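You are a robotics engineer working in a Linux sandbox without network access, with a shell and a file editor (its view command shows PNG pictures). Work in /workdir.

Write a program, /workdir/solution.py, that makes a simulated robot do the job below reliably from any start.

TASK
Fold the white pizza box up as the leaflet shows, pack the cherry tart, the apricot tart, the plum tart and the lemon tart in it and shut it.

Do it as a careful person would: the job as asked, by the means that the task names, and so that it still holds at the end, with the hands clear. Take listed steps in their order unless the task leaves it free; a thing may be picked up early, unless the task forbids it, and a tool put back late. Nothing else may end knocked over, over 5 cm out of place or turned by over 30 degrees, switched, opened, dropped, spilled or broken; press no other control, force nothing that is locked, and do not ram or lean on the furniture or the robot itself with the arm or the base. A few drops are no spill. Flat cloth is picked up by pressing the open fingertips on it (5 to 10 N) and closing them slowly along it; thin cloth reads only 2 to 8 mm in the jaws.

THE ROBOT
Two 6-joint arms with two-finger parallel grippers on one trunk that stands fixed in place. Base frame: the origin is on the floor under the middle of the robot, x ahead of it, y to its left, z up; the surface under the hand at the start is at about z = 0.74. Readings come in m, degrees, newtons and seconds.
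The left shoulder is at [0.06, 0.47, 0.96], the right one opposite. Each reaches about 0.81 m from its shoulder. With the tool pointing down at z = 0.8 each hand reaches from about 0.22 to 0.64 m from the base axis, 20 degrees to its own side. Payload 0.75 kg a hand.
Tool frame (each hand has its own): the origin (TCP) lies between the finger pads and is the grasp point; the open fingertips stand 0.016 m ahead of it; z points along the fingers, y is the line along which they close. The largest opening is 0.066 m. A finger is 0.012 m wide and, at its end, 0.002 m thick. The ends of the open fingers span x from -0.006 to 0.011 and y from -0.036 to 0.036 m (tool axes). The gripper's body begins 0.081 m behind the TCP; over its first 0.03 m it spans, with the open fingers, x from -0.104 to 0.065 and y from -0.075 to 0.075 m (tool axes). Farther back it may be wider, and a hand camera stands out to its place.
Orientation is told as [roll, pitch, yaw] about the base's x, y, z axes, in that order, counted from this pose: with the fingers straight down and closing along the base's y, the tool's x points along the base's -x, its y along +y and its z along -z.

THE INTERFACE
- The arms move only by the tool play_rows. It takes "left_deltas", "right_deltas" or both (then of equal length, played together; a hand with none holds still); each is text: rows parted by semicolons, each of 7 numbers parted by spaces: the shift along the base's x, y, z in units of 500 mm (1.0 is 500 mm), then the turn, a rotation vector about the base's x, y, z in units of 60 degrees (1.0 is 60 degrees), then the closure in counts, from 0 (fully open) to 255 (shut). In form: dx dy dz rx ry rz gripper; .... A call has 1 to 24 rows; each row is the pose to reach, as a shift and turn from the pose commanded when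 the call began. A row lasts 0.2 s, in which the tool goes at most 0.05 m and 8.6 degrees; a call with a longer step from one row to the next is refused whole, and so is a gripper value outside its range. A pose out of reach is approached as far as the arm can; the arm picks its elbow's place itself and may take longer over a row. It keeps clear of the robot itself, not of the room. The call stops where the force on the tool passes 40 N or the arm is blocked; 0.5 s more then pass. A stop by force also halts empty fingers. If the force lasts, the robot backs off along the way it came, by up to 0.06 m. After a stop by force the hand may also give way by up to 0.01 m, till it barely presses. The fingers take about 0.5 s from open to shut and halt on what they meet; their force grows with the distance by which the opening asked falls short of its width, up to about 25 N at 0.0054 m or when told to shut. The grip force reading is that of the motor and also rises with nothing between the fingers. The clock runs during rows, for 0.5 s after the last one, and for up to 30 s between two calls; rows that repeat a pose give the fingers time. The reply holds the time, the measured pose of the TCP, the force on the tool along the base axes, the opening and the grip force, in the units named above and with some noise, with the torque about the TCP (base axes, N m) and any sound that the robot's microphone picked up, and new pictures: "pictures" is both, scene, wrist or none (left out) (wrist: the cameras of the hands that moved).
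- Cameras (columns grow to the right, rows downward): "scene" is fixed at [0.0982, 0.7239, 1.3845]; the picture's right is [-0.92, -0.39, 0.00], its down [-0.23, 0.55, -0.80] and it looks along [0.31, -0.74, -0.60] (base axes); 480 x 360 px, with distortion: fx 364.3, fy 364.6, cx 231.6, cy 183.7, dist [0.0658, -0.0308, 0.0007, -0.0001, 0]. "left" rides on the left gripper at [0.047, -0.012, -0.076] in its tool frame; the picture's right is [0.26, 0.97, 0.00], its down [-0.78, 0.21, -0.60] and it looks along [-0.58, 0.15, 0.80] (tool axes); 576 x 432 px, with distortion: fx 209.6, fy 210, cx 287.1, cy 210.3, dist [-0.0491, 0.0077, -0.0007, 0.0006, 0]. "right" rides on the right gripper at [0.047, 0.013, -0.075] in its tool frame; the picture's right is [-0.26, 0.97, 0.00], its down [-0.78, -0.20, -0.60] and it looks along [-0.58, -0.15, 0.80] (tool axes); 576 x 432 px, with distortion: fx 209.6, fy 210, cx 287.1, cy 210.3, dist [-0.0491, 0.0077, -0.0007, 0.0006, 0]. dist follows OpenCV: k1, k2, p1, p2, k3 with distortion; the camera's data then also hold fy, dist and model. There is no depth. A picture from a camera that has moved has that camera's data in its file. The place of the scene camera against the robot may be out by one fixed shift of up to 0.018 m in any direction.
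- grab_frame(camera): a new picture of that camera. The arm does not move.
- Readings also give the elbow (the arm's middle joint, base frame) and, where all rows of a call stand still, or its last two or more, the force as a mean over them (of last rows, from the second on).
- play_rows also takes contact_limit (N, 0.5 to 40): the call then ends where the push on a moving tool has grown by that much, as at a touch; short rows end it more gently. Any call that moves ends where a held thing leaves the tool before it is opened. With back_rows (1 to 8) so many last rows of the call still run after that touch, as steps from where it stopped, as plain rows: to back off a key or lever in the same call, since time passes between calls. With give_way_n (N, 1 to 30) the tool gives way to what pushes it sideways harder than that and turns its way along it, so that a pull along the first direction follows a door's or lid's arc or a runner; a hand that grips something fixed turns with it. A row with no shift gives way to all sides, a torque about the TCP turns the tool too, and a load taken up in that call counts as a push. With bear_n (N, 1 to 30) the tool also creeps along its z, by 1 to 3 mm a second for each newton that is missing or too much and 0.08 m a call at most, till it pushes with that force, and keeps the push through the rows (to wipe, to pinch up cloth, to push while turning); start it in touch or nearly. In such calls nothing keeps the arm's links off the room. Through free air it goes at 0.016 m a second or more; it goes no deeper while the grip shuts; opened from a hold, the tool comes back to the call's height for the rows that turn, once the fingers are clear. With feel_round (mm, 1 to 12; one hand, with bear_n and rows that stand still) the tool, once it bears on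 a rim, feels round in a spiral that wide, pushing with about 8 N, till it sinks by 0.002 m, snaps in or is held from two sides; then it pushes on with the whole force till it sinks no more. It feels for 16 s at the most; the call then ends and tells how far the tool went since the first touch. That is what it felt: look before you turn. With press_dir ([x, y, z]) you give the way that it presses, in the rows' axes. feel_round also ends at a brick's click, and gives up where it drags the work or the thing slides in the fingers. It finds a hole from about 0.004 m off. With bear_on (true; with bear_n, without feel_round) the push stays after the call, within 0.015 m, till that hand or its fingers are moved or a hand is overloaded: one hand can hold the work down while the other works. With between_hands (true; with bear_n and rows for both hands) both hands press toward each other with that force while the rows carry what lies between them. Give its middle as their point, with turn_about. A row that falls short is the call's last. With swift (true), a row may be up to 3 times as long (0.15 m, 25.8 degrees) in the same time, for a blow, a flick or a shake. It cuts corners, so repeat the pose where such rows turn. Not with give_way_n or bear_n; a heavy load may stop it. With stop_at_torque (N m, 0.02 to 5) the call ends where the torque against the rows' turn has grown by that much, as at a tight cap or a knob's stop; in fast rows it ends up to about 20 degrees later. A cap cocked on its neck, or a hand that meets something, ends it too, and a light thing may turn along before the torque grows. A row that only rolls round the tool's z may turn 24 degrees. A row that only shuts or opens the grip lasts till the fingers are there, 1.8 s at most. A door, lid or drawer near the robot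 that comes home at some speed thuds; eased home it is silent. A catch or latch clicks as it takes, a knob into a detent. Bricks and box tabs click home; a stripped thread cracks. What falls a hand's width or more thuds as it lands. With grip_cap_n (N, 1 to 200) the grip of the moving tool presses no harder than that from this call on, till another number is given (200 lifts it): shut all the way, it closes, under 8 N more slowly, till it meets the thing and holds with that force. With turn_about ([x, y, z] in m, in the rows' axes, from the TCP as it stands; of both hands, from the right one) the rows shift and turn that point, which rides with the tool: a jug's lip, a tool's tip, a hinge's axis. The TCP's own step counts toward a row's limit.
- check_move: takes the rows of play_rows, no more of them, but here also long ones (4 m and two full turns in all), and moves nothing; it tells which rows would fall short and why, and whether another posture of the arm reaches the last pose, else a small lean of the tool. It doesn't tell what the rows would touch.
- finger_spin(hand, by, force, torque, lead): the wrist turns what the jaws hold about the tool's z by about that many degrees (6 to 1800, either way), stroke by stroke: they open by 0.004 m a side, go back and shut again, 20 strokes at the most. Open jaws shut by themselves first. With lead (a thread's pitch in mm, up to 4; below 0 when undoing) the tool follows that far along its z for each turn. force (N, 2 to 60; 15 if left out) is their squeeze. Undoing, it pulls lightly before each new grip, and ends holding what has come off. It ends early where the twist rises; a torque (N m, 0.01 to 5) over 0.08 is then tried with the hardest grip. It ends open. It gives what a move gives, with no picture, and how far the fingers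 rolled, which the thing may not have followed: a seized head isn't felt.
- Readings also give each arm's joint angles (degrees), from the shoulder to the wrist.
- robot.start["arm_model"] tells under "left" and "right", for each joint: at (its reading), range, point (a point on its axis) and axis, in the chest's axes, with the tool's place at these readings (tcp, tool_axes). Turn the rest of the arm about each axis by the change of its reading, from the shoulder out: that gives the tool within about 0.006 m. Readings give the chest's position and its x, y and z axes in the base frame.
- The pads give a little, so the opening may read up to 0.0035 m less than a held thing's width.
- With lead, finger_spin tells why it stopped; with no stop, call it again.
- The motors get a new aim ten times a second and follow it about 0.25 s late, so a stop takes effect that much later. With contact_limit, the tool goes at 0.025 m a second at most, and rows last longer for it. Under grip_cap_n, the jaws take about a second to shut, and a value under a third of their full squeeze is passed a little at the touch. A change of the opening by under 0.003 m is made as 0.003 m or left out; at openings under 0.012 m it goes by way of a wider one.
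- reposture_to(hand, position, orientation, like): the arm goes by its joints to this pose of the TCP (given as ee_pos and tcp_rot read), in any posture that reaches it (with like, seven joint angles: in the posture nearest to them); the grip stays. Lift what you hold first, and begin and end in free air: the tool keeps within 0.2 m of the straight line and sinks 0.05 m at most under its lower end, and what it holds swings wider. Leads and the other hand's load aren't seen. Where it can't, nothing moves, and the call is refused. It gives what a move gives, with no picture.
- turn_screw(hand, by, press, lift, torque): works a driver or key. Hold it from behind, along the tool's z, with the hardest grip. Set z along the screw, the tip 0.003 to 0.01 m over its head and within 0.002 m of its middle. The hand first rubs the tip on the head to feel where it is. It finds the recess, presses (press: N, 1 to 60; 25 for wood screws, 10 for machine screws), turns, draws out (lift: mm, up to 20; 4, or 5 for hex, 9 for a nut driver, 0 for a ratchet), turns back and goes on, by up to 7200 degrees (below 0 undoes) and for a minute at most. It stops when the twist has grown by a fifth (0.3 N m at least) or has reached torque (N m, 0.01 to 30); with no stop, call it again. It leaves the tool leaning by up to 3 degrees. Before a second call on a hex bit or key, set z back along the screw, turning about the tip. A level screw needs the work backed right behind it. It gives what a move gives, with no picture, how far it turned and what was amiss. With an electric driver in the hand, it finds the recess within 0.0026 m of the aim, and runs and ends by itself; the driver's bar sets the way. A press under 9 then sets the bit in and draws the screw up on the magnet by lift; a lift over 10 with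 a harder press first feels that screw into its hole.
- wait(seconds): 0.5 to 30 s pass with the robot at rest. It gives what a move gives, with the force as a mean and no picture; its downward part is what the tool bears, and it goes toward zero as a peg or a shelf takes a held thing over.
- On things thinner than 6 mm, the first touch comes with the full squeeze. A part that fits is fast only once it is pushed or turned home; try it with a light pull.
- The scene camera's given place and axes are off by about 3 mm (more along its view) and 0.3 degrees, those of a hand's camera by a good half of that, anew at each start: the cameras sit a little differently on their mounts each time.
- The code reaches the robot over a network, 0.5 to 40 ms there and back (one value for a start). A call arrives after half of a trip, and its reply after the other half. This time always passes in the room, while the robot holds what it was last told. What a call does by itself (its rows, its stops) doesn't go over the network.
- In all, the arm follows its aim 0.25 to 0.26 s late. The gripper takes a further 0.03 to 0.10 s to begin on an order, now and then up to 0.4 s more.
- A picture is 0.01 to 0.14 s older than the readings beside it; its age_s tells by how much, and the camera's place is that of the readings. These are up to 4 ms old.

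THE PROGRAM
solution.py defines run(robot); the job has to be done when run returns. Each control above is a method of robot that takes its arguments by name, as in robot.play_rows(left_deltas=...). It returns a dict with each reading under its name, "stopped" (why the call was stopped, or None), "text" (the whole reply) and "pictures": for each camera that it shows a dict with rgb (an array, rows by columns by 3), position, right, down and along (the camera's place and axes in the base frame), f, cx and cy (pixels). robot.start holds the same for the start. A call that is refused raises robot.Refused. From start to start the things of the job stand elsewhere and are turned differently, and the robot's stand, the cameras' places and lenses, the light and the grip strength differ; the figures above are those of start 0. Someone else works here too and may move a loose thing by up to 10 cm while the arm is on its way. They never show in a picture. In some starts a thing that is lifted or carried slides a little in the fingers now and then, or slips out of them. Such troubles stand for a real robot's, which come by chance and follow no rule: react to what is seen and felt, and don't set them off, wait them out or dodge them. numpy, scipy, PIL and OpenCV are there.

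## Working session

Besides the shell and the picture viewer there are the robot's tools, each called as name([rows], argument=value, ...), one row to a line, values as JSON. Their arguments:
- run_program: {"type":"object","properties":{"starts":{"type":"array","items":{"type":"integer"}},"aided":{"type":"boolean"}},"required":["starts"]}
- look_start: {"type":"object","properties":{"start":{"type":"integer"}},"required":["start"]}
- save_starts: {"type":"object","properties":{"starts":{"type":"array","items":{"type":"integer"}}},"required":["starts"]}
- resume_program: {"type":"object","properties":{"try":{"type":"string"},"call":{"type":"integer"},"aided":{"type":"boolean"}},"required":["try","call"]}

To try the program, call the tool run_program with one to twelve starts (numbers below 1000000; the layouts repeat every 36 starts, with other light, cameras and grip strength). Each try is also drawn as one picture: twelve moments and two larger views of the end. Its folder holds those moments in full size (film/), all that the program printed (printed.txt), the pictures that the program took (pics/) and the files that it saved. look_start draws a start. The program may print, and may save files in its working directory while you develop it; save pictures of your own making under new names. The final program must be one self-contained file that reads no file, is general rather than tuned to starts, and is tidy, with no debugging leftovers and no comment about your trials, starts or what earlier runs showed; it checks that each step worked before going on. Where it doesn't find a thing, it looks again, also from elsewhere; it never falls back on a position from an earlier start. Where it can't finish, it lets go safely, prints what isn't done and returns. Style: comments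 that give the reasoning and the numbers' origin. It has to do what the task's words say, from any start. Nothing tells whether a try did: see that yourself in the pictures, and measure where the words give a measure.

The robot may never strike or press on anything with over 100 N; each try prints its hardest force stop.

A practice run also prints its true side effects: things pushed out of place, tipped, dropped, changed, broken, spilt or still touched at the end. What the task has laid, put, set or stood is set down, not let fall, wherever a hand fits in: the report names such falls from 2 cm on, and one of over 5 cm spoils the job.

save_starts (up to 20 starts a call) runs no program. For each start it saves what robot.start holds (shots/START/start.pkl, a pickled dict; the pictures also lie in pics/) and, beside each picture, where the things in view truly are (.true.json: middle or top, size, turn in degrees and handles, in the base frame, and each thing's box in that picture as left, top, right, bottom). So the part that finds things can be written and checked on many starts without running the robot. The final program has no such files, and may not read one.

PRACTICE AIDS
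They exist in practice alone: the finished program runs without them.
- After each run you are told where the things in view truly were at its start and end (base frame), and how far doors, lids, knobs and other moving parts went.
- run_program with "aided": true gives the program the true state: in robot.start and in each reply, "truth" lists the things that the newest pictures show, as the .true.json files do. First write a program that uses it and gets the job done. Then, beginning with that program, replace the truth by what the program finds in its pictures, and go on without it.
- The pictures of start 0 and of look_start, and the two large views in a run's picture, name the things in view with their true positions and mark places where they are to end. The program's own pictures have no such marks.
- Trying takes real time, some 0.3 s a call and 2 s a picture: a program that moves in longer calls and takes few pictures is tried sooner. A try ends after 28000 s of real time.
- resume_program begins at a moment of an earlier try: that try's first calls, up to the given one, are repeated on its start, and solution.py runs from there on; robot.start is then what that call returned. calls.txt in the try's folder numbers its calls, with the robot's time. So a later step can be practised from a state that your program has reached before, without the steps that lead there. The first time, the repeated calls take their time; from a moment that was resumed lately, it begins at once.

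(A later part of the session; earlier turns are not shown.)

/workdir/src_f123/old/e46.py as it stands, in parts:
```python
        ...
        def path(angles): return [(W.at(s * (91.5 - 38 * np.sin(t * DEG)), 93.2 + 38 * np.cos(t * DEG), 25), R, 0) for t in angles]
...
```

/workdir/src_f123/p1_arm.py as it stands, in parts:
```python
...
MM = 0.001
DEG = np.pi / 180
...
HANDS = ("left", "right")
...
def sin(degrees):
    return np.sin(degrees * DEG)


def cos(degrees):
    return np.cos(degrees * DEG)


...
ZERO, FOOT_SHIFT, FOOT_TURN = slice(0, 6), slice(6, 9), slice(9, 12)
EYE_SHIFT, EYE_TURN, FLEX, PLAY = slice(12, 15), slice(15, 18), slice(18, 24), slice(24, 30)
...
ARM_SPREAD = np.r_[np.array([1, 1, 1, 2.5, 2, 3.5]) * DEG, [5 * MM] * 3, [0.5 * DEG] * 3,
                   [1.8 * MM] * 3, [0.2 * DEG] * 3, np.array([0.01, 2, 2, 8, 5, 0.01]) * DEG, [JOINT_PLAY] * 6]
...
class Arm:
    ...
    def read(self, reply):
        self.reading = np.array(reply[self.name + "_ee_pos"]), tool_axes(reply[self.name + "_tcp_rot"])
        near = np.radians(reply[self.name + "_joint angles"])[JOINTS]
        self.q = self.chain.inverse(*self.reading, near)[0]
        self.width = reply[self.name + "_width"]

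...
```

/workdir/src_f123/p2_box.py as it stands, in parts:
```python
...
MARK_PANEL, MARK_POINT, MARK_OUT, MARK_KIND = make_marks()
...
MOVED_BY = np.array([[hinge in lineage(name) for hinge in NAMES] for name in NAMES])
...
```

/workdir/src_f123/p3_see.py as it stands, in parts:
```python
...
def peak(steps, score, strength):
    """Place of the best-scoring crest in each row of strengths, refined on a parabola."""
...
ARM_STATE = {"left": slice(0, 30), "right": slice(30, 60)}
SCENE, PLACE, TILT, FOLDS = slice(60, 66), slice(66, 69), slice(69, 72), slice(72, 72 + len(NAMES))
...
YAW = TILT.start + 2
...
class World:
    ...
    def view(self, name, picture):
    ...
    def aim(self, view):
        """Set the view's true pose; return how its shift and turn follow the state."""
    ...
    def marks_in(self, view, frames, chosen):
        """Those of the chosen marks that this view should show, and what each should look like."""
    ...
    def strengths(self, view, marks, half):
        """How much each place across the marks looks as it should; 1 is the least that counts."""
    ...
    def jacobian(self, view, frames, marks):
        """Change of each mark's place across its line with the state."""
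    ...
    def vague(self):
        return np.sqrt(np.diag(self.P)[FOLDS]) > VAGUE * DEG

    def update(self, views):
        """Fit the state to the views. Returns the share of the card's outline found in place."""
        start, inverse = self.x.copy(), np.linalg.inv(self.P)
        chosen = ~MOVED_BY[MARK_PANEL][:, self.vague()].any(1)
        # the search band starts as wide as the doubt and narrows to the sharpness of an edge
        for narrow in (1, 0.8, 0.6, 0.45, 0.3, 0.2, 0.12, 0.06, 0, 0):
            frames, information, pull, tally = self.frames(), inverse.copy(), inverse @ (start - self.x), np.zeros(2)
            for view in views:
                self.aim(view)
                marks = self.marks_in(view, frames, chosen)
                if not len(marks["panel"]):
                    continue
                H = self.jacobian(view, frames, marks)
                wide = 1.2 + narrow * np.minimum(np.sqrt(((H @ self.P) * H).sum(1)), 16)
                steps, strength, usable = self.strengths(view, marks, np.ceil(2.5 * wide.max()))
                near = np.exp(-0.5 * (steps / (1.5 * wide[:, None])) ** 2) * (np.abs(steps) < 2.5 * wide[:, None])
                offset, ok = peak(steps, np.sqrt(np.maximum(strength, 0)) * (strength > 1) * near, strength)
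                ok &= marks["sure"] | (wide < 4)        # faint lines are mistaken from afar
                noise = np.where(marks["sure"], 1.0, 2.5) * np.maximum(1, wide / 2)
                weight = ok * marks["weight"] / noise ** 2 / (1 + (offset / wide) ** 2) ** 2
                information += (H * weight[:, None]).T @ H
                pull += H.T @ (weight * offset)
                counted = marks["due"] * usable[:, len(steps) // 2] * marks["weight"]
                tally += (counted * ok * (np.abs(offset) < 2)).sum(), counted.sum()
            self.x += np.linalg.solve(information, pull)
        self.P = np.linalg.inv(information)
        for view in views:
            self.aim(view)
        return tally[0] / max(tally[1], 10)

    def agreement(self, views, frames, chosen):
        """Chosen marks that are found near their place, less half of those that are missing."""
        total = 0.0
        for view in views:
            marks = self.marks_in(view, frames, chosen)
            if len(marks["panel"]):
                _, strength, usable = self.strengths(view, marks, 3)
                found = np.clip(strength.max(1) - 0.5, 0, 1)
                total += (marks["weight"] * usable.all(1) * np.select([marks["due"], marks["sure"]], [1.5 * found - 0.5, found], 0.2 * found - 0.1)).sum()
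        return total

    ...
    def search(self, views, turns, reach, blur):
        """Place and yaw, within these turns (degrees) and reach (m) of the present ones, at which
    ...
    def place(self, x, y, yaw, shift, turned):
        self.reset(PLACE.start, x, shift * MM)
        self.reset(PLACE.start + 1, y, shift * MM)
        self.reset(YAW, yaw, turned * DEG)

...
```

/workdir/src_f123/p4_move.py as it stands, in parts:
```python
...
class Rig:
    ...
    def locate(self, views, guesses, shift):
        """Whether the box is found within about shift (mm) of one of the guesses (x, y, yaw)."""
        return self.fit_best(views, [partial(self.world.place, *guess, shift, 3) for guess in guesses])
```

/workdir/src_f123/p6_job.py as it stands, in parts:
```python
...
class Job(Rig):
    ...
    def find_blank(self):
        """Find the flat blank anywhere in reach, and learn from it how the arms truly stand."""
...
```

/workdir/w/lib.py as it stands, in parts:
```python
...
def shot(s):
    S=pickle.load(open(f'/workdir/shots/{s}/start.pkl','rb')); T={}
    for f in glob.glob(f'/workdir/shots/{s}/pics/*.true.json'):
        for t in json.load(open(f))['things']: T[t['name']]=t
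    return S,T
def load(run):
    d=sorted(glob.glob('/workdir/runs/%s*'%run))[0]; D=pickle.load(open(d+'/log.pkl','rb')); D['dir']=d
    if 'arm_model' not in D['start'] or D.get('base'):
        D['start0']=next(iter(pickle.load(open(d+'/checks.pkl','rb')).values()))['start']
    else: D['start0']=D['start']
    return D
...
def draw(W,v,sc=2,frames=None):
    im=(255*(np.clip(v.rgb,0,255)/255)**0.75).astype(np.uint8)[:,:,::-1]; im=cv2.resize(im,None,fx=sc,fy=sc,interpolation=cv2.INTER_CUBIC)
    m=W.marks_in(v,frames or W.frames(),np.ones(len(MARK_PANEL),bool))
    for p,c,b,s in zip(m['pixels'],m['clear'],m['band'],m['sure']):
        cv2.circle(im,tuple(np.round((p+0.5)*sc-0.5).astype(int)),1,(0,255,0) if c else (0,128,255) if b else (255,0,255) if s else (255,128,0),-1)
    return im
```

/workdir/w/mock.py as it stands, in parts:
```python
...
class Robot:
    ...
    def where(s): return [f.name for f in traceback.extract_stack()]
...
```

```bash
cd /workdir && cat w/sheet.py; ls shots | tr '\n' ' '; cat src/z_dbg.py
```

```text
exec(open('/workdir/w/lib.py').read())
import os
# sheet.py RUN : for each try, the hand picture that shows most tarts late on (packed) and the last close view
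rows=[]
for d in sorted(glob.glob('/workdir/runs/%s_*'%sys.argv[1]),key=lambda s:int(s.split('start')[1])):
    fs=sorted(glob.glob(d+'/pics/*.png'),key=lambda f:int(os.path.basename(f).split('_')[0]))
    hand=[f for f in fs if 'scene' not in f]
    def warm(f):
        im=cv2.imread(f).astype(np.float32); w=(im[...,2]-im[...,0])/(im.sum(2)+30)
        return (w[:300,120:460]>0.25).sum()
    late=hand[-12:]
    # the packed view: the one taken from before the box just before the lid is lowered, or the last put
    best=max(late[:9],key=warm)
    flip='43' in d or int(d.split('start')[1])%36==7
    last=[f for f in hand if ('left' if flip else 'right') in f][-1]
    ims=[cv2.resize(cv2.imread(f),(320,240),interpolation=cv2.INTER_AREA) for f in (best,last)]
    cv2.putText(ims[0],d.split('_')[-1],(3,14),0,0.5,(0,255,255),1)
    rows.append(np.hstack(ims))
while len(rows)%2: rows.append(np.zeros_like(rows[0]))
cv2.imwrite('/workdir/w/sheet.png',np.vstack([np.hstack(rows[i:i+2]) for i in range(0,len(rows),2)]))
0 1 10 11 12 13 14 15 16 17 18 19 2 20 21 22 23 24 25 26 27 28 29 3 30 31 32 33 34 35 4 5 52 6 7 8 9 

# ======== development only ========
import sys, pickle, time, traceback, os, glob, json, copy
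np.set_printoptions(precision=1, suppress=True, linewidth=220)
CFG = json.load(open('/workdir/cfg.json'))
TRUE = {'front': 'front wall', 'top': 'wall top', 'inner': 'inner wall', 'back': 'back wall', 'lid': 'lid', 'flap': 'lid flap'}
def true_name(n, sense):
    if n in TRUE: return 'white pizza box ' + TRUE[n]
    lr = 'right' if (n[-1] == '+') == (sense > 0) else 'left'
    return 'white pizza box %s %s' % (lr, n[:-1].replace('wing', 'lid wing'))
def short(n): return n.replace('front ear', 'fe').replace('back ear', 'be')
class Proxy:
    def __init__(s, robot):
        s._r = robot; s.start = robot.start; s.Refused = robot.Refused; s.log = []; s.truth = {}; s.job = None; s.base = 0; s.pics = 0
        s.time = robot.start.get('time', 0); s.last = robot.start; s.seen(robot.start)
    def seen(s, rep):
        s.fresh = set()
        for t in rep.get('truth') or []:
            s.truth[t['name']] = t; s.fresh.add(t['name'])
    def n(s): return s.base + len(s.log)
    def __getattr__(s, name):
        def call(**kw):
            where = [f.name for f in traceback.extract_stack()[:-1] if f.name not in ('move', 'play', 'call', 'arrive', 'guide', 'views', '<listcomp>', 'prepared', 'attempt', 'run', '<lambda>', 'dbg_observe')][-2:]
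            try: rep = getattr(s._r, name)(**kw)
            except Exception as e:
                s.log.append({'name': name, 'args': kw, 'rep': {}, 'refused': str(e), 'tag': where[-1]}); print('REFUSED', name, str(e)[:300]); raise
            s.log.append({'name': name, 'args': kw, 'rep': rep, 'tag': '/'.join(where)})
            W = s.job.world
            s.log[-1]['state'] = dict(x=W.x.copy(), P=W.P.astype(np.float32) if rep.get('pictures') else None, level={h: s.job.hands[h].level for h in HANDS}, goal={h: a.goal.copy() for h, a in W.arms.items()})
            if rep.get('pictures'): s.seen(rep); s.pics += 1
            if 'left_ee_pos' in rep: s.last = rep
            if rep.get('stopped'): print(s.n(), 'STOPPED', where, rep['stopped'][:110])
            for line in rep.get('text', '').split('\n'):
                if 'heard' in line.lower() or 'reach' in line: print(s.n(), 'TEXT', where, line[:200])
            if name == 'play_rows' and where[-1] in CFG.get('peek', []):
                cam = 'right' if 'right_deltas' in kw else 'left'
                pic = s._r.grab_frame(camera='right' if where[-1] == 'tuck_flap' else cam); s.log.append({'name': 'grab_frame', 'args': {}, 'rep': pic, 'tag': 'peek', 'state': s.log[-1]['state']}); s.seen(pic)
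                print(s.n() - 1, 'peek', where[-1], 'w%.1f f%.1f' % (rep[cam + '_width'] / MM, rep[cam + '_finger_force']), ' '.join('%s=%.0f' % (short(n), a) for n, a in true_angles(s).items() if true_name(n, W.sense) in s.fresh and a > 3 and not (W.locked and n in LOCKED_FOLDS)), np.array(s.truth.get('white pizza box wall top', {}).get('centre', [0, 0]))[:2] / MM)
            return rep
        return call
def true_angles(P):
    return {n: P.truth[true_name(n, P.job.world.sense)]['now'] for n in NAMES[1:] if true_name(n, P.job.world.sense) in P.truth}
def state_text(P, before):
    W = P.job.world; b = P.truth.get('white pizza box'); A = true_angles(P); txt = 'box %.0f %.0f %.1f' % (*W.x[PLACE][:2] / MM, W.x[YAW] / DEG)
    if b: txt += ' err %.1f %.1f %.1f' % (*(W.x[PLACE][:2] - b['centre'][:2]) / MM, (W.x[YAW] / DEG - b['yaw'] + 180) % 360 - 180)
    for k, n in enumerate(NAMES[1:], 1):
        if before[k] > 3.5 or n in A and abs(A[n] - W.angle(n)) > 4:
            txt += ' %s=%.1f~%.0f' % (short(n), W.angle(n), W.doubt(n)) + ('(%s%.1f)' % ('' if true_name(n, W.sense) in P.fresh else '?', A[n]) if n in A else '')
    return txt
_fit = World.fit
def dbg_fit(self, views):
    before = np.sqrt(np.diag(self.P)[FOLDS]) / DEG; q = _fit(self, views); P = PROXY
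    print(P.n(), ' ', P.log[-1]['tag'] if P.log else '', ''.join(v.arm.name[0] if v.arm else 's' for v in views), 'q%.2f' % q, state_text(P, before), 'play %.2f' % max(np.abs(a.errors[PLAY]).max() / DEG for a in self.arms.values()))
    return q
World.fit = dbg_fit
_sight = World.sight_fingertips
def dbg_sight(self, view):
    e = view.arm.errors[EYE_SHIFT].copy(); ok = _sight(self, view); print('   tips', view.arm.name, ok, e / MM, '->', view.arm.errors[EYE_SHIFT] / MM); return ok
World.sight_fingertips = dbg_sight
def run(robot):
    global PROXY
    sys.stdout = open('out.txt', 'w', buffering=1); t0 = time.time()
    P = PROXY = Proxy(robot); checks = {}; first = 0
    if 'arm_model' not in robot.start or robot.start.get('time', 0) > 0:
        run_dir, first = CFG['resume']
        c = pickle.load(open(sorted(glob.glob('/workdir/runs/%s*' % run_dir))[0] + '/checks.pkl', 'rb'))[first]
        P.start = c['start']; job = Job(P); P.base = c['call']; P.truth = {**c['truth'], **P.truth}
        job.world.x[:], job.world.P = c['x'], c['P']
        for k in ('tarts', 'clicks', 'packed'): setattr(job, k, c[k])
        for h, hand in job.hands.items():
            hand.level, hand.bias = c['hands'][h][:2]; hand.pin = c['hands'][h][2] if len(c['hands'][h]) > 2 else round(-c['arms'][h]['push'][2])
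            for k, v in c['arms'][h].items(): setattr(hand.arm, k, v)
        start = c['start']; job.edge = c.get('edge', 0.0); job.sides_raised = first > 4
        if job.clicks and first > 7: job.world.lock()
    else:
        job = Job(P); start = {k: v for k, v in robot.start.items() if k != 'pictures'}
    P.job = job
    try:
        for k, (what, step) in enumerate(job.steps()):
            if k < first: continue
            checks[k] = copy.deepcopy(dict(call=P.n(), start=start, x=job.world.x, P=job.world.P, tarts=job.tarts, clicks=job.clicks, packed=job.packed, edge=job.edge, truth=P.truth,
                hands={h: (v.level, v.bias, v.pin) for h, v in job.hands.items()}, arms={h: {f: getattr(a, f) for f in ('goal', 'sent', 'way', 'trim', 'opening', 'push', 'q', 'reading', 'width')} for h, a in job.world.arms.items()}))
            print('== STEP', k, what, 'call', P.n(), 't%.0f' % P.last.get('time', 0), 'real %.0f' % (time.time() - t0), 'level %.1f %.1f' % tuple(h.level for h in job.hands.values()), 'edge %.3f' % job.edge if k == 2 else '')
            if k >= CFG['until']: break
            if not job.attempt(what, step, CFG['tries']): print('GAVE UP'); break
        else:
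            print('DONE', P.n(), 'pics', P.pics, 'real %.0f' % (time.time() - t0), {short(n): round(a) for n, a in true_angles(P).items()}); job.finish()
    except Exception: print(traceback.format_exc())
    finally:
        pickle.dump({'start': robot.start, 'log': P.log, 'base': P.base}, open('log.pkl', 'wb')); pickle.dump(checks, open('checks.pkl', 'wb'))
```

```bash
cd /workdir && grep -n FITTING src/*.py && cat > w/fb.py <<'E'
exec(open('/workdir/w/lib.py').read())
class R: pass
def trial(s,verbose=False):
    S,T=shot(s); r=R(); r.start=S; r.Refused=Exception
    job=Job(r); W=job.world; log=[]
    f=World.fit
    def fit(self,views):
        a=np.r_[self.x[PLACE][:2]/MM,self.x[YAW]/DEG]; q=f(self,views); log.append((a,q,np.r_[self.x[PLACE][:2]/MM,self.x[YAW]/DEG])); return q
    World.fit=fit
    try: job.find_blank()
    except AttributeError: log.append('LOOKS AGAIN')
    World.fit=f
    b=T['white pizza box']
    err=np.r_[(W.x[PLACE][:2]-b['centre'][:2])/MM,(W.x[YAW]/DEG-b['yaw']+180)%360-180]
    return s,err,[l if isinstance(l,str) else round(l[1],2) for l in log],log,np.r_[np.array(b['centre'][:2])/MM,b['yaw']]
if __name__=='__main__':
    from multiprocessing import Pool
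    ss=[int(a) for a in sys.argv[1:]] or sorted(int(d.split('/')[-1]) for d in glob.glob('/workdir/shots/*'))
    with Pool(min(len(ss),os.cpu_count()) if (os:=__import__('os')) else 1) as p:
        for s,err,qs,log,b in p.imap(trial,ss):
            print(s,err,qs,'BAD' if np.abs(err).max()>30 else '')
            if len(ss)<4:
                print(' true',b)
                for l in log: print('  ',l)
E
nproc; python3 w/fb.py 52 16
```

```text
src/p4_move.py:39:FITTING = 0.6       # share of the outline in place: a right fit gives about 0.9, a wrong one under 0.5
src/p4_move.py:316:        world.x[:], world.P = best if share > FITTING else (x, P)
src/p4_move.py:319:        if share > FITTING:
src/p4_move.py:321:        return share > FITTING
2
52 [ 5.7  -3.98  0.22] [np.float64(0.68), np.float64(0.49)] 
 true [331. -21.   5.]
   (array([344., -32.,   4.]), np.float64(0.6753508865394635), array([336.7 , -24.98,   5.22]))
   (array([332.49, 132.6 , 184.  ]), np.float64(0.4892949382001621), array([322.48, 137.01, 187.46]))
16 [ 0.9  -2.65  0.06] [np.float64(0.96), np.float64(0.46)] 
 true [331. -21.   5.]
   (array([341., -29.,   4.]), np.float64(0.963170670818299), array([331.9 , -23.65,   5.06]))
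   (array([329.49, 135.6 , 184.  ]), np.float64(0.4588971102146477), array([322.06, 140.41, 186.97]))
```

```bash
cd /workdir && sed -n 1,192p src/p1_arm.py
```

```text
"""Fold a pizza box from its flat blank, pack four tarts in it and shut it.

The arms are soft and truly stand some millimetres from where they are read. So their errors are
learnt from the card's edges in the pictures, together with the place of the box and the angle of
each fold. Every step is checked by sight, by the opening of the jaws or by sound. After one that
has failed the hands let go, the box is looked for anew, and the step goes on from what is seen.
"""

import re
from functools import partial
from typing import NamedTuple

import cv2
import numpy as np
from scipy.ndimage import gaussian_filter1d, map_coordinates
from scipy.spatial.transform import Rotation

MM = 0.001
DEG = np.pi / 180
UP = np.array([0.0, 0.0, 1.0])
HANDS = ("left", "right")
TABLE = 0.74                            # height of the work surface
DOWNWARD = np.diag([-1.0, 1.0, -1.0])   # tool axes at roll = pitch = yaw = 0
JOINTS = [0, 1, 3, 4, 5, 6]             # the third of the seven readings is a dummy


def sin(degrees):
    return np.sin(degrees * DEG)


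def cos(degrees):
    return np.cos(degrees * DEG)


def unit(v):
    return np.asarray(v, float) / np.linalg.norm(v)


def skew(v):
    return np.array([[0, -v[2], v[1]], [v[2], 0, -v[0]], [-v[1], v[0], 0]])


def turn(v):
    """Rotation matrix of a rotation vector."""
    angle = np.sqrt(v[0] ** 2 + v[1] ** 2 + v[2] ** 2)
    k = skew(v) / max(angle, 1e-12)
    return np.eye(3) + np.sin(angle) * k + (1 - np.cos(angle)) * k @ k


def turn_of(R):
    return Rotation.from_matrix(R).as_rotvec()


def tool_axes(reading):
    return Rotation.from_euler("xyz", reading, degrees=True).as_matrix() @ DOWNWARD


class Chain:
    """Kinematics of one arm; joint angles are in radians."""

    def __init__(self, model, chest):
        self.axis = [unit(model["axis"][j]) for j in JOINTS]
        self.point = [np.add(model["point"][j], chest) for j in JOINTS]
        self.zero = np.radians(model["at"])[JOINTS]
        self.limits = np.radians(model["range"])[JOINTS]
        self.tcp = np.add(model["tcp"], chest)
        self.tool = Rotation.from_matrix(np.transpose(model["tool_axes"])).as_matrix()

    def forward(self, q):
        """TCP, tool axes, and each joint's axis and place."""
        R, t, axes, points = np.eye(3), np.zeros(3), [], []
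        for axis, point, angle in zip(self.axis, self.point, q - self.zero):
            axes.append(R @ axis)
            points.append(R @ point + t)
            R = R @ turn(axis * angle)
            t = points[-1] - R @ point
        return R @ self.tcp + t, R @ self.tool, np.array(axes), np.array(points)

    def inverse(self, p, R, q):
        """Joint angles near q for a pose, and by how much they miss it (m)."""
        q = np.array(q, float)
        for _ in range(40):
            p1, R1, axes, points = self.forward(q)
            error = np.r_[p - p1, 0.2 * turn_of(R @ R1.T)]
            if np.abs(error).max() < 2e-6:
                break
            J = np.vstack([np.cross(axes, p1 - points).T, 0.2 * axes.T])
            step = np.linalg.solve(J.T @ J + 1e-6 * np.eye(6), J.T @ error)
            q = np.clip(q + step / max(1.0, np.abs(step).max() / 0.3), *self.limits.T)
        return q, np.linalg.norm(error)


TIP = np.array([4.5, 0.0, 16.0]) * MM   # middle of the fingertips in the tool frame
FULL_WIDTH = 66                         # mm
SOFTNESS = np.array([0.3, 0.27, 0.16, 0.7, 0.5, 1.0]) * DEG     # of the joints, per N m; measured

# What is learnt about each arm from the pictures, with the spread expected beforehand:
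# joint zero errors, shift and turn of its foot, shift and turn of its camera on the hand,
# flex of the joints under the hand's weight (per metre of lever), and what is left over at
# the joints in the present posture.
ZERO, FOOT_SHIFT, FOOT_TURN = slice(0, 6), slice(6, 9), slice(9, 12)
EYE_SHIFT, EYE_TURN, FLEX, PLAY = slice(12, 15), slice(15, 18), slice(18, 24), slice(24, 30)
JOINT_PLAY = 0.3 * DEG
ARM_SPREAD = np.r_[np.array([1, 1, 1, 2.5, 2, 3.5]) * DEG, [5 * MM] * 3, [0.5 * DEG] * 3,
                   [1.8 * MM] * 3, [0.2 * DEG] * 3, np.array([0.01, 2, 2, 8, 5, 0.01]) * DEG, [JOINT_PLAY] * 6]


def levers(p, R, axes, points):
    """Lever of the hand's weight (0.12 m behind the TCP) about each joint."""
    return np.einsum("ij,ij->i", np.cross(p - 0.12 * R[:, 2] - points, -UP), axes)


class Arm:
    """One arm: its readings, and the map between them and the true pose of the hand."""

    def __init__(self, name, start, errors):
        self.name = name
        self.chain = Chain(start["arm_model"][name], start["chest position"])
        self.errors = errors            # view into the estimator's state
        self.read(start)
        self.goal = self.q.copy()       # joint angles last aimed at
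        self.sent = self.chain.forward(self.q)[:2]      # pose last commanded
        self.way = np.zeros(6)          # direction in which each joint last turned
        self.trim = np.zeros((2, 6))    # learnt extra lead per direction and joint
        self.opening = FULL_WIDTH       # opening last asked for (mm)
        self.push = np.zeros(3)         # force last asked of the fingertips

    def read(self, reply):
        self.reading = np.array(reply[self.name + "_ee_pos"]), tool_axes(reply[self.name + "_tcp_rot"])
        near = np.radians(reply[self.name + "_joint angles"])[JOINTS]
        self.q = self.chain.inverse(*self.reading, near)[0]
        self.width = reply[self.name + "_width"]

    def true_pose(self, q):
        """Like Chain.forward, with the learnt errors applied."""
        e, foot = self.errors, self.chain.point[0]
        p, R, axes, points = self.chain.forward(q + e[ZERO] + e[PLAY] + e[FLEX] * levers(*self.chain.forward(q)))
        T = turn(e[FOOT_TURN])
        shift = foot + e[FOOT_SHIFT]
        return T @ (p - foot) + shift, T @ R, axes @ T.T, (points - foot) @ T.T + shift

    def tip_pose(self, q=None):
        p, R = self.true_pose(self.q if q is None else q)[:2]
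        return p + R @ TIP, R

    def joints_for(self, tip, R, near):
        """Readings at which the fingertips truly are at this pose, and the miss (m)."""
        e, foot = self.errors, self.chain.point[0]
        T = turn(e[FOOT_TURN]).T
        q, miss = self.chain.inverse(T @ (tip - R @ TIP - foot - e[FOOT_SHIFT]) + foot, T @ R, near + e[ZERO])
        q = q - e[ZERO] - e[PLAY]
        return q - e[FLEX] * levers(*self.chain.forward(q)), miss

    def lead(self, q, way):
        """How far the command must lie beyond q for the joints to arrive at q.

        A soft joint sags under the hand's weight and trails by its friction, which at the
        shoulder grows with the load. The figures are measured, in degrees.
        """
        lever = levers(*self.chain.forward(q))
        sag = np.array([0, 3.05, 1.1, 6, 2, 0]) * lever
        friction = np.array([0.18, 0.5 + 1.4 * abs(lever[1]), 0.45, 0.2, 0.2, 0.2])
        trim = self.trim.mean(0) + way * (self.trim[1] - self.trim[0]) / 2
        return (way * friction - sag) * DEG + trim

    def give(self, q, push):
        """How far the joints give way when the fingertips push with this force."""
        p, R, axes, points = self.chain.forward(q)
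        return SOFTNESS * (np.cross(axes, p + R @ TIP - points) @ push)

    def command(self, goal, opening, push, gliding):
        """Make this the arm's aim; return the place, axes and opening to command for it."""
        q = goal + self.give(goal, push)
        turned = np.where(np.abs(goal - self.goal) > 0.05 * DEG, goal - self.goal,
                          q - self.goal - self.give(self.goal, self.push))
        self.way = np.clip(self.way + turned / (0.1 * DEG), -1, 1)
        self.goal, self.opening, self.push = goal, opening, push
        return *self.chain.forward(q + self.lead(q, self.way * gliding))[:2], opening

    def learn(self):
        """At rest in free air: take what the joints fell short by into their lead."""
        short = np.clip(self.goal - self.q, -0.6 * DEG, 0.6 * DEG)
        self.trim += 0.7 * short * np.array([1 - self.way, 1 + self.way]) / 2
        self.goal = self.q.copy()

    def slacken(self, force):
        """After a stop the robot aims at where the arm is, with the load that it still bears."""
        self.sent = self.chain.forward(self.q + self.lead(self.q, np.zeros(6)) + self.give(self.q, -force))[:2]

    def halt(self, force):
        self.slacken(force)
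        self.goal, self.push = self.q.copy(), -force
```

```bash
cd /workdir && cat > w/fb2.py <<'E'
exec(open('/workdir/w/lib.py').read())
class R: pass
s=int(sys.argv[1])
S,T=shot(s); r=R(); r.start=S; r.Refused=Exception
job=Job(r); W=job.world
V0=[W.view(n,p) for n,p in S['pictures'].items()]
b=T['white pizza box']; W.x[PLACE][:2]=b['centre'][:2]; W.x[YAW]=b['yaw']*DEG
ims0=[cv2.resize(draw(W,v,1),(576,432)) for v in V0]
W.x[PLACE][:2]=0.42,0; W.x[YAW]=0
job.find_blank()
for v in V0: W.aim(v)
ims=[cv2.resize(draw(W,v,1),(576,432)) for v in V0]
for h,a in W.arms.items(): print(h,a.errors[ZERO]/DEG,a.errors[FLEX]/DEG,a.errors[EYE_TURN]/DEG)
cv2.imwrite('/workdir/w/f52.png',np.vstack([np.hstack(ims0),np.hstack(ims)]))
E
python3 w/fb2.py 52
```

```text
left [-0.38  0.08 -0.16  0.97  0.27 -0.09] [ 0.    0.13 -0.19 -0.02 -0.    0.  ] [0.   0.01 0.  ]
right [ 0.22 -0.37 -0.16  0.82  1.11  1.2 ] [ 0.   -0.64 -0.2  -0.01 -0.01  0.  ] [0.01 0.01 0.  ]
```

View /workdir/w/f52.png

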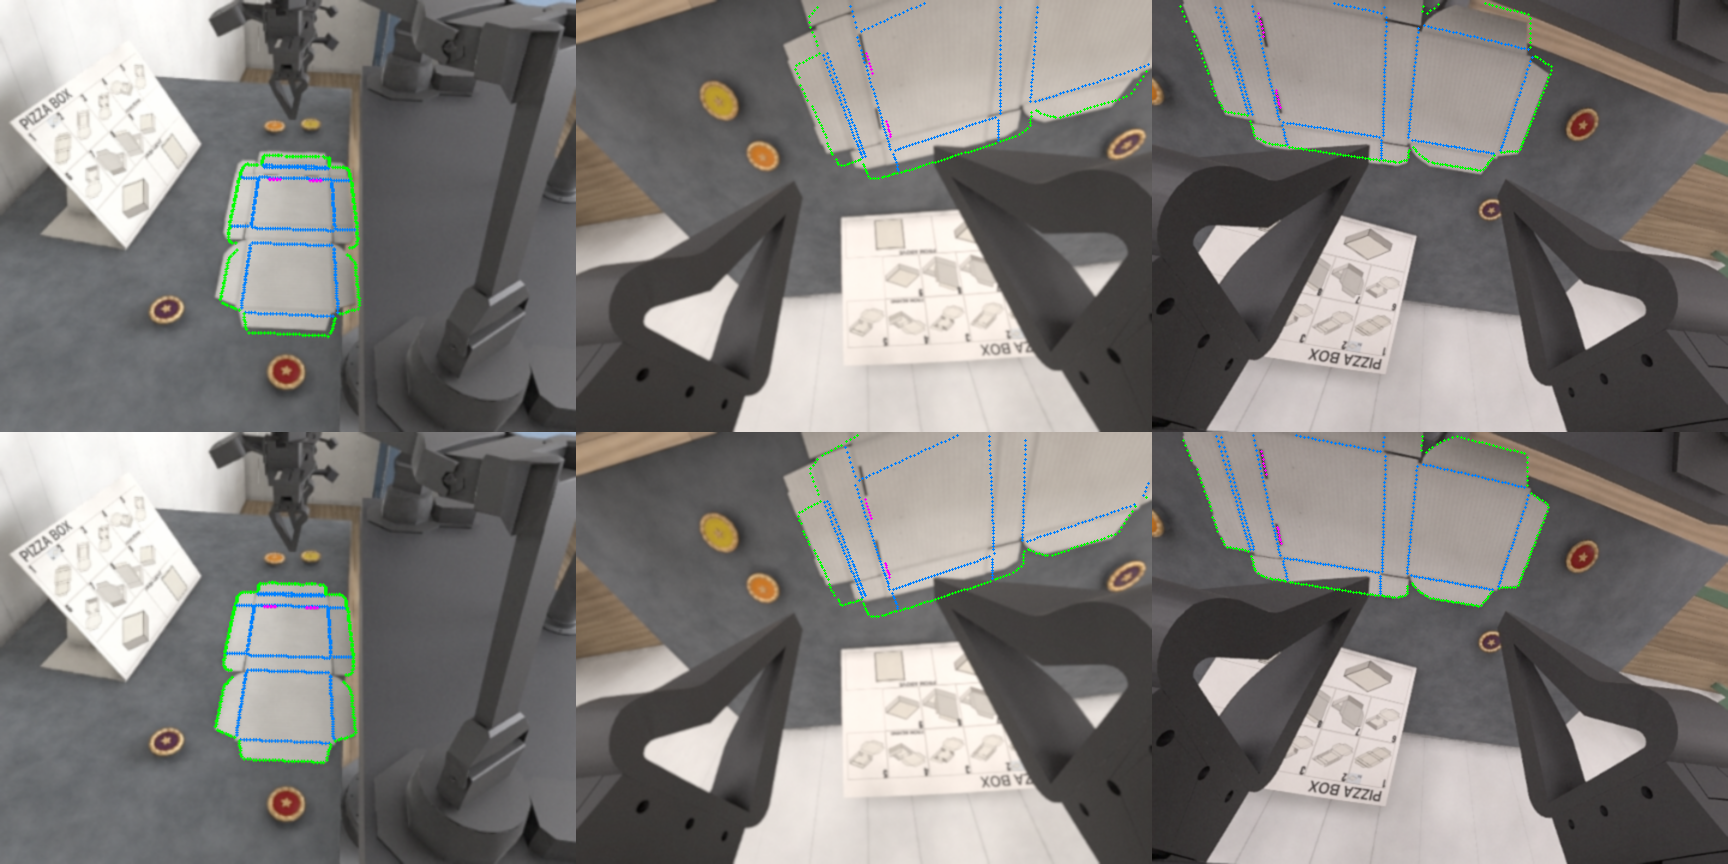

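```bash
cd /workdir && cat > w/fb3.py <<'E'
exec(open('/workdir/w/lib.py').read())
class R: pass
s=int(sys.argv[1])
S,T=shot(s); r=R(); r.start=S; r.Refused=Exception
job=Job(r); W=job.world
V=[W.view(n,p) for n,p in S['pictures'].items()]
W.place(.344,-.032,4*DEG,20,3)
self=W; views=V; ims=[]
start, inverse = self.x.copy(), np.linalg.inv(self.P)
chosen = ~MOVED_BY[MARK_PANEL][:, self.vague()].any(1)
for narrow in (1, 0.8, 0.6, 0.45, 0.3, 0.2, 0.12, 0.06, 0, 0):
    frames, information, pull, tally = self.frames(), inverse.copy(), inverse @ (start - self.x), np.zeros(2)
    for view in views:
        self.aim(view)
        marks = self.marks_in(view, frames, chosen)
        H = self.jacobian(view, frames, marks)
        wide = 1.2 + narrow * np.minimum(np.sqrt(((H @ self.P) * H).sum(1)), 16)
        steps, strength, usable = self.strengths(view, marks, np.ceil(2.5 * wide.max()))
        near = np.exp(-0.5 * (steps / (1.5 * wide[:, None])) ** 2) * (np.abs(steps) < 2.5 * wide[:, None])
        offset, ok = peak(steps, np.sqrt(np.maximum(strength, 0)) * (strength > 1) * near, strength)
        ok &= marks["sure"] | (wide < 4)
        noise = np.where(marks["sure"], 1.0, 2.5) * np.maximum(1, wide / 2)
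        weight = ok * marks["weight"] / noise ** 2 / (1 + (offset / wide) ** 2) ** 2
        information += (H * weight[:, None]).T @ H
        pull += H.T @ (weight * offset)
        if view.arm and view.arm.name=='right':
            im=draw(W,view,1)
            for p,n,o,k in zip(marks['pixels'],marks['normal'],offset,ok&marks['sure']):
                if k: cv2.line(im,tuple(np.round(p).astype(int)),tuple(np.round(p+n*o).astype(int)),(0,0,255),1)
            ims.append(im[:220,170:])
    self.x += np.linalg.solve(information, pull)
cv2.imwrite('/workdir/w/f52.png',cv2.resize(np.vstack([np.hstack(ims[:3]),np.hstack(ims[3:6])]),None,fx=1.4,fy=1.4))
E
python3 w/fb3.py 52
```

```text
(no output)
```

View /workdir/w/f52.png

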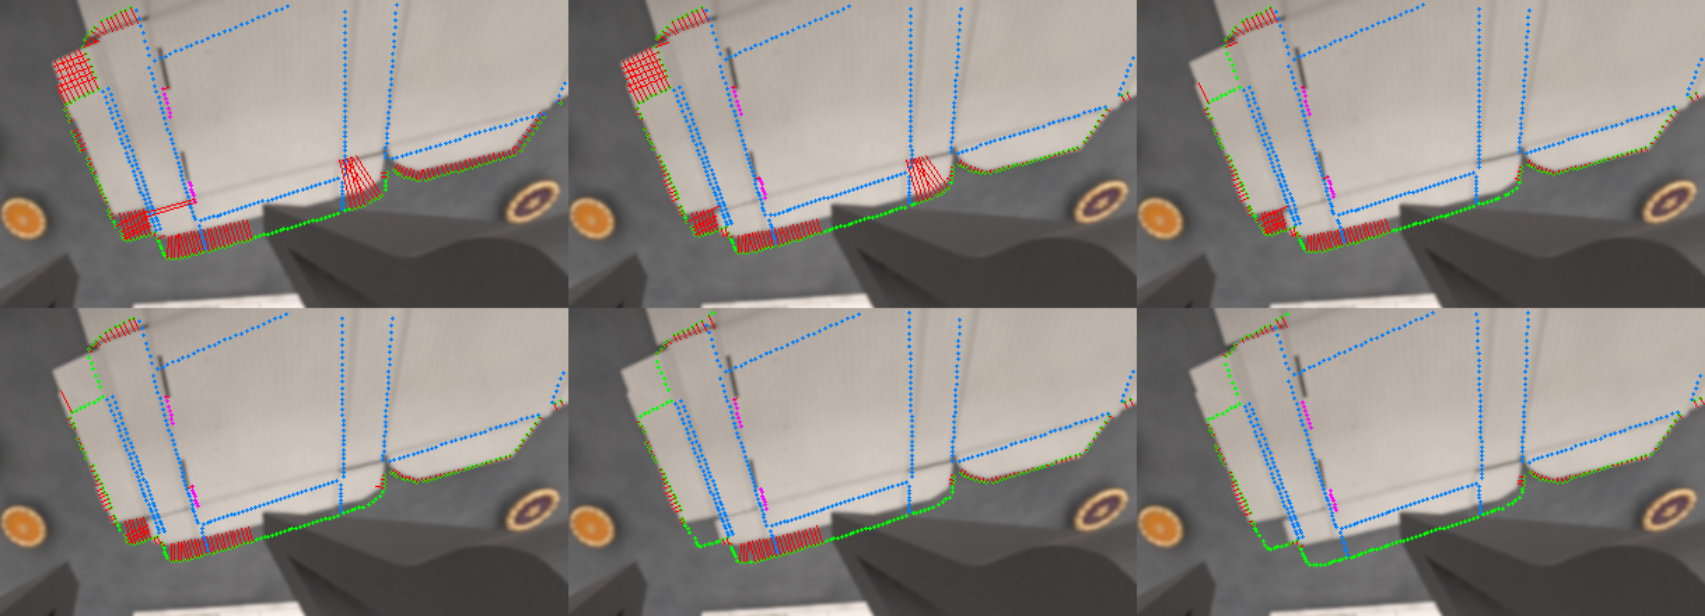

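save_starts(starts=[1000,1001,1002,1003,1004,1005,1006,1007,1008,1009,1010,1011,1012,1013,1014,1015,1016,1017,1018,1019])

```text
shots/1000: start.pkl, pics/000_scene.true.json, pics/000_right.true.json, pics/000_left.true.json
shots/1001: start.pkl, pics/000_scene.true.json, pics/000_right.true.json, pics/000_left.true.json
shots/1002: start.pkl, pics/000_scene.true.json, pics/000_right.true.json, pics/000_left.true.json
shots/1003: start.pkl, pics/000_scene.true.json, pics/000_right.true.json, pics/000_left.true.json
shots/1004: start.pkl, pics/000_scene.true.json, pics/000_right.true.json, pics/000_left.true.json
shots/1005: start.pkl, pics/000_scene.true.json, pics/000_right.true.json, pics/000_left.true.json
shots/1006: start.pkl, pics/000_scene.true.json, pics/000_right.true.json, pics/000_left.true.json
shots/1007: start.pkl, pics/000_scene.true.json, pics/000_right.true.json, pics/000_left.true.json
shots/1008: start.pkl, pics/000_scene.true.json, pics/000_right.true.json, pics/000_left.true.json
shots/1009: start.pkl, pics/000_scene.true.json, pics/000_right.true.json, pics/000_left.true.json
shots/1010: start.pkl, pics/000_scene.true.json, pics/000_right.true.json, pics/000_left.true.json
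shots/1011: start.pkl, pics/000_scene.true.json, pics/000_right.true.json, pics/000_left.true.json
shots/1012: start.pkl, pics/000_scene.true.json, pics/000_right.true.json, pics/000_left.true.json
shots/1013: start.pkl, pics/000_scene.true.json, pics/000_right.true.json, pics/000_left.true.json
shots/1014: start.pkl, pics/000_scene.true.json, pics/000_right.true.json, pics/000_left.true.json
shots/1015: start.pkl, pics/000_scene.true.json, pics/000_right.true.json, pics/000_left.true.json
shots/1016: start.pkl, pics/000_scene.true.json, pics/000_right.true.json, pics/000_left.true.json
shots/1017: start.pkl, pics/000_scene.true.json, pics/000_right.true.json, pics/000_left.true.json
shots/1018: start.pkl, pics/000_scene.true.json, pics/000_right.true.json, pics/000_left.true.json
shots/1019: start.pkl, pics/000_scene.true.json, pics/000_right.true.json, pics/000_left.true.json
```

save_starts(starts=[1020,1021,1022,1023,1024,1025,1026,1027,1028,1029,1030,1031,1032,1033,1034,1035,1036,1037,1038,1039])

```text
shots/1020: start.pkl, pics/000_scene.true.json, pics/000_right.true.json, pics/000_left.true.json
shots/1021: start.pkl, pics/000_scene.true.json, pics/000_right.true.json, pics/000_left.true.json
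shots/1022: start.pkl, pics/000_scene.true.json, pics/000_right.true.json, pics/000_left.true.json
shots/1023: start.pkl, pics/000_scene.true.json, pics/000_right.true.json, pics/000_left.true.json
shots/1024: start.pkl, pics/000_scene.true.json, pics/000_right.true.json, pics/000_left.true.json
shots/1025: start.pkl, pics/000_scene.true.json, pics/000_right.true.json, pics/000_left.true.json
shots/1026: start.pkl, pics/000_scene.true.json, pics/000_right.true.json, pics/000_left.true.json
shots/1027: start.pkl, pics/000_scene.true.json, pics/000_right.true.json, pics/000_left.true.json
shots/1028: start.pkl, pics/000_scene.true.json, pics/000_right.true.json, pics/000_left.true.json
shots/1029: start.pkl, pics/000_scene.true.json, pics/000_right.true.json, pics/000_left.true.json
shots/1030: start.pkl, pics/000_scene.true.json, pics/000_right.true.json, pics/000_left.true.json
shots/1031: start.pkl, pics/000_scene.true.json, pics/000_right.true.json, pics/000_left.true.json
shots/1032: start.pkl, pics/000_scene.true.json, pics/000_right.true.json, pics/000_left.true.json
shots/1033: start.pkl, pics/000_scene.true.json, pics/000_right.true.json, pics/000_left.true.json
shots/1034: start.pkl, pics/000_scene.true.json, pics/000_right.true.json, pics/000_left.true.json
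shots/1035: start.pkl, pics/000_scene.true.json, pics/000_right.true.json, pics/000_left.true.json
shots/1036: start.pkl, pics/000_scene.true.json, pics/000_right.true.json, pics/000_left.true.json
shots/1037: start.pkl, pics/000_scene.true.json, pics/000_right.true.json, pics/000_left.true.json
shots/1038: start.pkl, pics/000_scene.true.json, pics/000_right.true.json, pics/000_left.true.json
shots/1039: start.pkl, pics/000_scene.true.json, pics/000_right.true.json, pics/000_left.true.json
```

save_starts(starts=[1040,1041,1042,1043,1044,1045,1046,1047,1048,1049,1050,1051,1052,1053,1054,1055,1056,1057,1058,1059])

```text
shots/1040: start.pkl, pics/000_scene.true.json, pics/000_right.true.json, pics/000_left.true.json
shots/1041: start.pkl, pics/000_scene.true.json, pics/000_right.true.json, pics/000_left.true.json
shots/1042: start.pkl, pics/000_scene.true.json, pics/000_right.true.json, pics/000_left.true.json
shots/1043: start.pkl, pics/000_scene.true.json, pics/000_right.true.json, pics/000_left.true.json
shots/1044: start.pkl, pics/000_scene.true.json, pics/000_right.true.json, pics/000_left.true.json
shots/1045: start.pkl, pics/000_scene.true.json, pics/000_right.true.json, pics/000_left.true.json
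shots/1046: start.pkl, pics/000_scene.true.json, pics/000_right.true.json, pics/000_left.true.json
shots/1047: start.pkl, pics/000_scene.true.json, pics/000_right.true.json, pics/000_left.true.json
shots/1048: start.pkl, pics/000_scene.true.json, pics/000_right.true.json, pics/000_left.true.json
shots/1049: start.pkl, pics/000_scene.true.json, pics/000_right.true.json, pics/000_left.true.json
shots/1050: start.pkl, pics/000_scene.true.json, pics/000_right.true.json, pics/000_left.true.json
shots/1051: start.pkl, pics/000_scene.true.json, pics/000_right.true.json, pics/000_left.true.json
shots/1052: start.pkl, pics/000_scene.true.json, pics/000_right.true.json, pics/000_left.true.json
shots/1053: start.pkl, pics/000_scene.true.json, pics/000_right.true.json, pics/000_left.true.json
shots/1054: start.pkl, pics/000_scene.true.json, pics/000_right.true.json, pics/000_left.true.json
shots/1055: start.pkl, pics/000_scene.true.json, pics/000_right.true.json, pics/000_left.true.json
shots/1056: start.pkl, pics/000_scene.true.json, pics/000_right.true.json, pics/000_left.true.json
shots/1057: start.pkl, pics/000_scene.true.json, pics/000_right.true.json, pics/000_left.true.json
shots/1058: start.pkl, pics/000_scene.true.json, pics/000_right.true.json, pics/000_left.true.json
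shots/1059: start.pkl, pics/000_scene.true.json, pics/000_right.true.json, pics/000_left.true.json
```

save_starts(starts=[1060,1061,1062,1063,1064,1065,1066,1067,1068,1069,1070,1071,1072,1073,1074,1075,1076,1077,1078,1079])

```text
shots/1060: start.pkl, pics/000_scene.true.json, pics/000_right.true.json, pics/000_left.true.json
shots/1061: start.pkl, pics/000_scene.true.json, pics/000_right.true.json, pics/000_left.true.json
shots/1062: start.pkl, pics/000_scene.true.json, pics/000_right.true.json, pics/000_left.true.json
shots/1063: start.pkl, pics/000_scene.true.json, pics/000_right.true.json, pics/000_left.true.json
shots/1064: start.pkl, pics/000_scene.true.json, pics/000_right.true.json, pics/000_left.true.json
shots/1065: start.pkl, pics/000_scene.true.json, pics/000_right.true.json, pics/000_left.true.json
shots/1066: start.pkl, pics/000_scene.true.json, pics/000_right.true.json, pics/000_left.true.json
shots/1067: start.pkl, pics/000_scene.true.json, pics/000_right.true.json, pics/000_left.true.json
shots/1068: start.pkl, pics/000_scene.true.json, pics/000_right.true.json, pics/000_left.true.json
shots/1069: start.pkl, pics/000_scene.true.json, pics/000_right.true.json, pics/000_left.true.json
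shots/1070: start.pkl, pics/000_scene.true.json, pics/000_right.true.json, pics/000_left.true.json
shots/1071: start.pkl, pics/000_scene.true.json, pics/000_right.true.json, pics/000_left.true.json
shots/1072: start.pkl, pics/000_scene.true.json, pics/000_right.true.json, pics/000_left.true.json
shots/1073: start.pkl, pics/000_scene.true.json, pics/000_right.true.json, pics/000_left.true.json
shots/1074: start.pkl, pics/000_scene.true.json, pics/000_right.true.json, pics/000_left.true.json
shots/1075: start.pkl, pics/000_scene.true.json, pics/000_right.true.json, pics/000_left.true.json
shots/1076: start.pkl, pics/000_scene.true.json, pics/000_right.true.json, pics/000_left.true.json
shots/1077: start.pkl, pics/000_scene.true.json, pics/000_right.true.json, pics/000_left.true.json
shots/1078: start.pkl, pics/000_scene.true.json, pics/000_right.true.json, pics/000_left.true.json
shots/1079: start.pkl, pics/000_scene.true.json, pics/000_right.true.json, pics/000_left.true.json
```

```bash
cd /workdir && cat > w/fb4.py <<'E'
import os
os.environ['OMP_NUM_THREADS']=os.environ['OPENBLAS_NUM_THREADS']='1'
exec(open('/workdir/w/lib.py').read())
cv2.setNumThreads(1)
class R: pass
def setup(s):
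    S,T=shot(s); r=R(); r.start=S; r.Refused=Exception
    job=Job(r); W=job.world
    V=[W.view(n,p) for n,p in S['pictures'].items()]
    f=f'/workdir/shots/{s}/guess.pkl'
    W.x[PLACE][:2],W.x[YAW]=(0.42,0),0
    if not os.path.exists(f): pickle.dump(W.search(V,range(-88,90,4),0.35,0.02),open(f,'wb'))
    b=T['white pizza box']
    return job,W,V,pickle.load(open(f,'rb')),np.r_[b['centre'][:2],b['yaw']*DEG]
def shares(W,V):
    out=[]
    for v in V:
        W.aim(v); m=W.marks_in(v,W.frames(),np.ones(len(MARK_PANEL),bool))
        if not len(m['panel']): out.append((1,0)); continue
        steps,st,us=W.strengths(v,m,3); o,ok=peak(steps,np.sqrt(np.maximum(st,0))*(st>1),st)
        c=m['due']*us[:,len(steps)//2]*m['weight']; out.append(((c*ok*(np.abs(o)<2)).sum()/max(c.sum(),1e-9),c.sum()))
    return out
def err(W,b): return np.r_[(W.x[PLACE][:2]-b[:2])/MM,((W.x[YAW]-b[2])/DEG+180)%360-180]
def base(s):
    job,W,V,(x,y,yaw),b=setup(s)
    ok=job.locate(V,[(x,y,yaw),(x-0.165*np.sin(yaw),y+0.165*np.cos(yaw),yaw+np.pi)],20)
    return s,ok,err(W,b),shares(W,V)
def report(fn,ss=None):
    from multiprocessing import Pool
    ss=ss or sorted(int(d.split('/')[-1]) for d in glob.glob('/workdir/shots/*')); t=time.time(); worst=[]
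    with Pool(2) as p:
        for s,ok,e,sh in p.imap(fn,ss):
            w=min(a for a,n in sh if n>5); worst.append(w)
            if w<0.85 or not ok or np.abs(e).max()>12: print(s,ok,e,' '.join('%.2f/%d'%x for x in sh),flush=True)
    print(len(ss),'starts; worst-view share percentiles',np.percentile(worst,[0,2,5,10,50]),'time',round(time.time()-t))
if __name__=='__main__': report(base)
E
python3 w/fb4.py
```

```text
25 True [-0.75 -2.08  0.04] 0.93/25 1.00/57 0.80/101
52 True [ 5.7  -3.98  0.22] 0.79/68 0.33/68 0.85/84
1024 True [ 3.5  -1.28  0.22] 1.00/43 0.29/57 0.80/102
1032 True [ 2.24 -3.83 -0.85] 0.89/69 1.00/64 0.85/79
1060 True [ 0.25 -7.52  0.87] 0.85/25 1.00/69 1.00/65
117 starts; worst-view share percentiles [0.29 0.82 0.87 0.92 1.  ] time 177
```

```bash
cd /workdir && cat > w/fb5.py <<'E'
exec(open('/workdir/w/fb4.py').read().replace("if __name__=='__main__': report(base)",""))
import re as _re
SRC=open('/workdir/src/p3_see.py').read()
upd=SRC[SRC.index('    def update(self, views):'):SRC.index('    def agreement(')]
import textwrap
def variant(a,b):
    assert a in upd; ns=dict(globals()); exec(textwrap.dedent(upd.replace(a,b)),ns); return ns['update']
U0=World.update
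VAR={'base':U0,
 'slow':variant('(1, 0.8, 0.6, 0.45, 0.3, 0.2, 0.12, 0.06, 0, 0)','(1, 1, 1, 0.8, 0.8, 0.6, 0.6, 0.45, 0.45, 0.3, 0.2, 0.12, 0.06, 0, 0)'),
 'soft':variant('/ (1 + (offset / wide) ** 2) ** 2','/ (1 + (offset / wide) ** 2) ** (2 if narrow < 0.5 else 1)'),
 'soft0':variant('/ (1 + (offset / wide) ** 2) ** 2','/ (1 + (offset / wide) ** 2) ** (2 - 2 * narrow)'),
}
def one(a):
    s,seed,name,two=a
    job,W,V,(x,y,yaw),b=setup(s); World.update=VAR[name]
    if seed:
        g=np.random.default_rng(seed*7919+s)
        for h in HANDS: W.x[ARM_STATE[h]][ZERO]=g.normal(size=6)*ARM_SPREAD[ZERO]*0.8
    G=[(x,y,yaw),(x-0.165*np.sin(yaw),y+0.165*np.cos(yaw),yaw+np.pi)]
    guess=min(G,key=lambda q:abs((q[2]-b[2]+np.pi)%(2*np.pi)-np.pi))
    x0,P0=W.x.copy(),W.P.copy()
    W.place(*guess,20,3)
    if two==1: W.update(V[:1]); guess=(*W.x[PLACE][:2],W.x[YAW]); W.x[:],W.P=x0,P0.copy(); W.place(*guess,12,1.5)
    W.update(V)
    if two==2: guess=(*W.x[PLACE][:2],W.x[YAW]); W.x[:],W.P=x0,P0.copy(); W.place(*guess,12,1.5); W.update(V)
    return min(a for a,n in shares(W,V) if n>5)
if __name__=='__main__':
    from multiprocessing import Pool
    print([k for k in pickle.load(open('/workdir/shots/52/start.pkl','rb'))['pictures']])
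    ss=[52,1024,1060,16,1032,25]+list(range(1000,1012))
    with Pool(2) as p:
        for name,two in eval(sys.argv[1]):
            t=time.time(); r=np.array(p.map(one,[(s,k,name,two) for s in ss for k in range(5)])).reshape(len(ss),-1)
            print(name,two,'plain',r[:6,0],'fails',(r<0.7).sum(),'of',r.size,'time',round(time.time()-t),flush=True)
E
python3 w/fb5.py "[('base',0),('base',1),('base',2),('slow',0),('soft',0),('soft0',0),('soft0',1)]"
```

```text
['scene', 'right', 'left']
base 0 plain [0.33 0.29 0.85 0.85 0.85 0.8 ] fails 19 of 90 time 31
base 1 plain [0.34 0.8  0.33 0.85 0.85 0.8 ] fails 21 of 90 time 39
base 2 plain [0.79 0.8  0.86 0.85 0.85 0.8 ] fails 15 of 90 time 54
slow 0 plain [0.34 0.29 0.84 0.85 0.85 0.8 ] fails 11 of 90 time 48
soft 0 plain [0.79 0.8  0.84 0.85 0.85 0.8 ] fails 10 of 90 time 28
soft0 0 plain [0.79 0.8  0.81 0.85 0.85 0.8 ] fails 5 of 90 time 28
soft0 1 plain [0.79 0.8  0.79 0.85 0.85 0.8 ] fails 3 of 90 time 35
```

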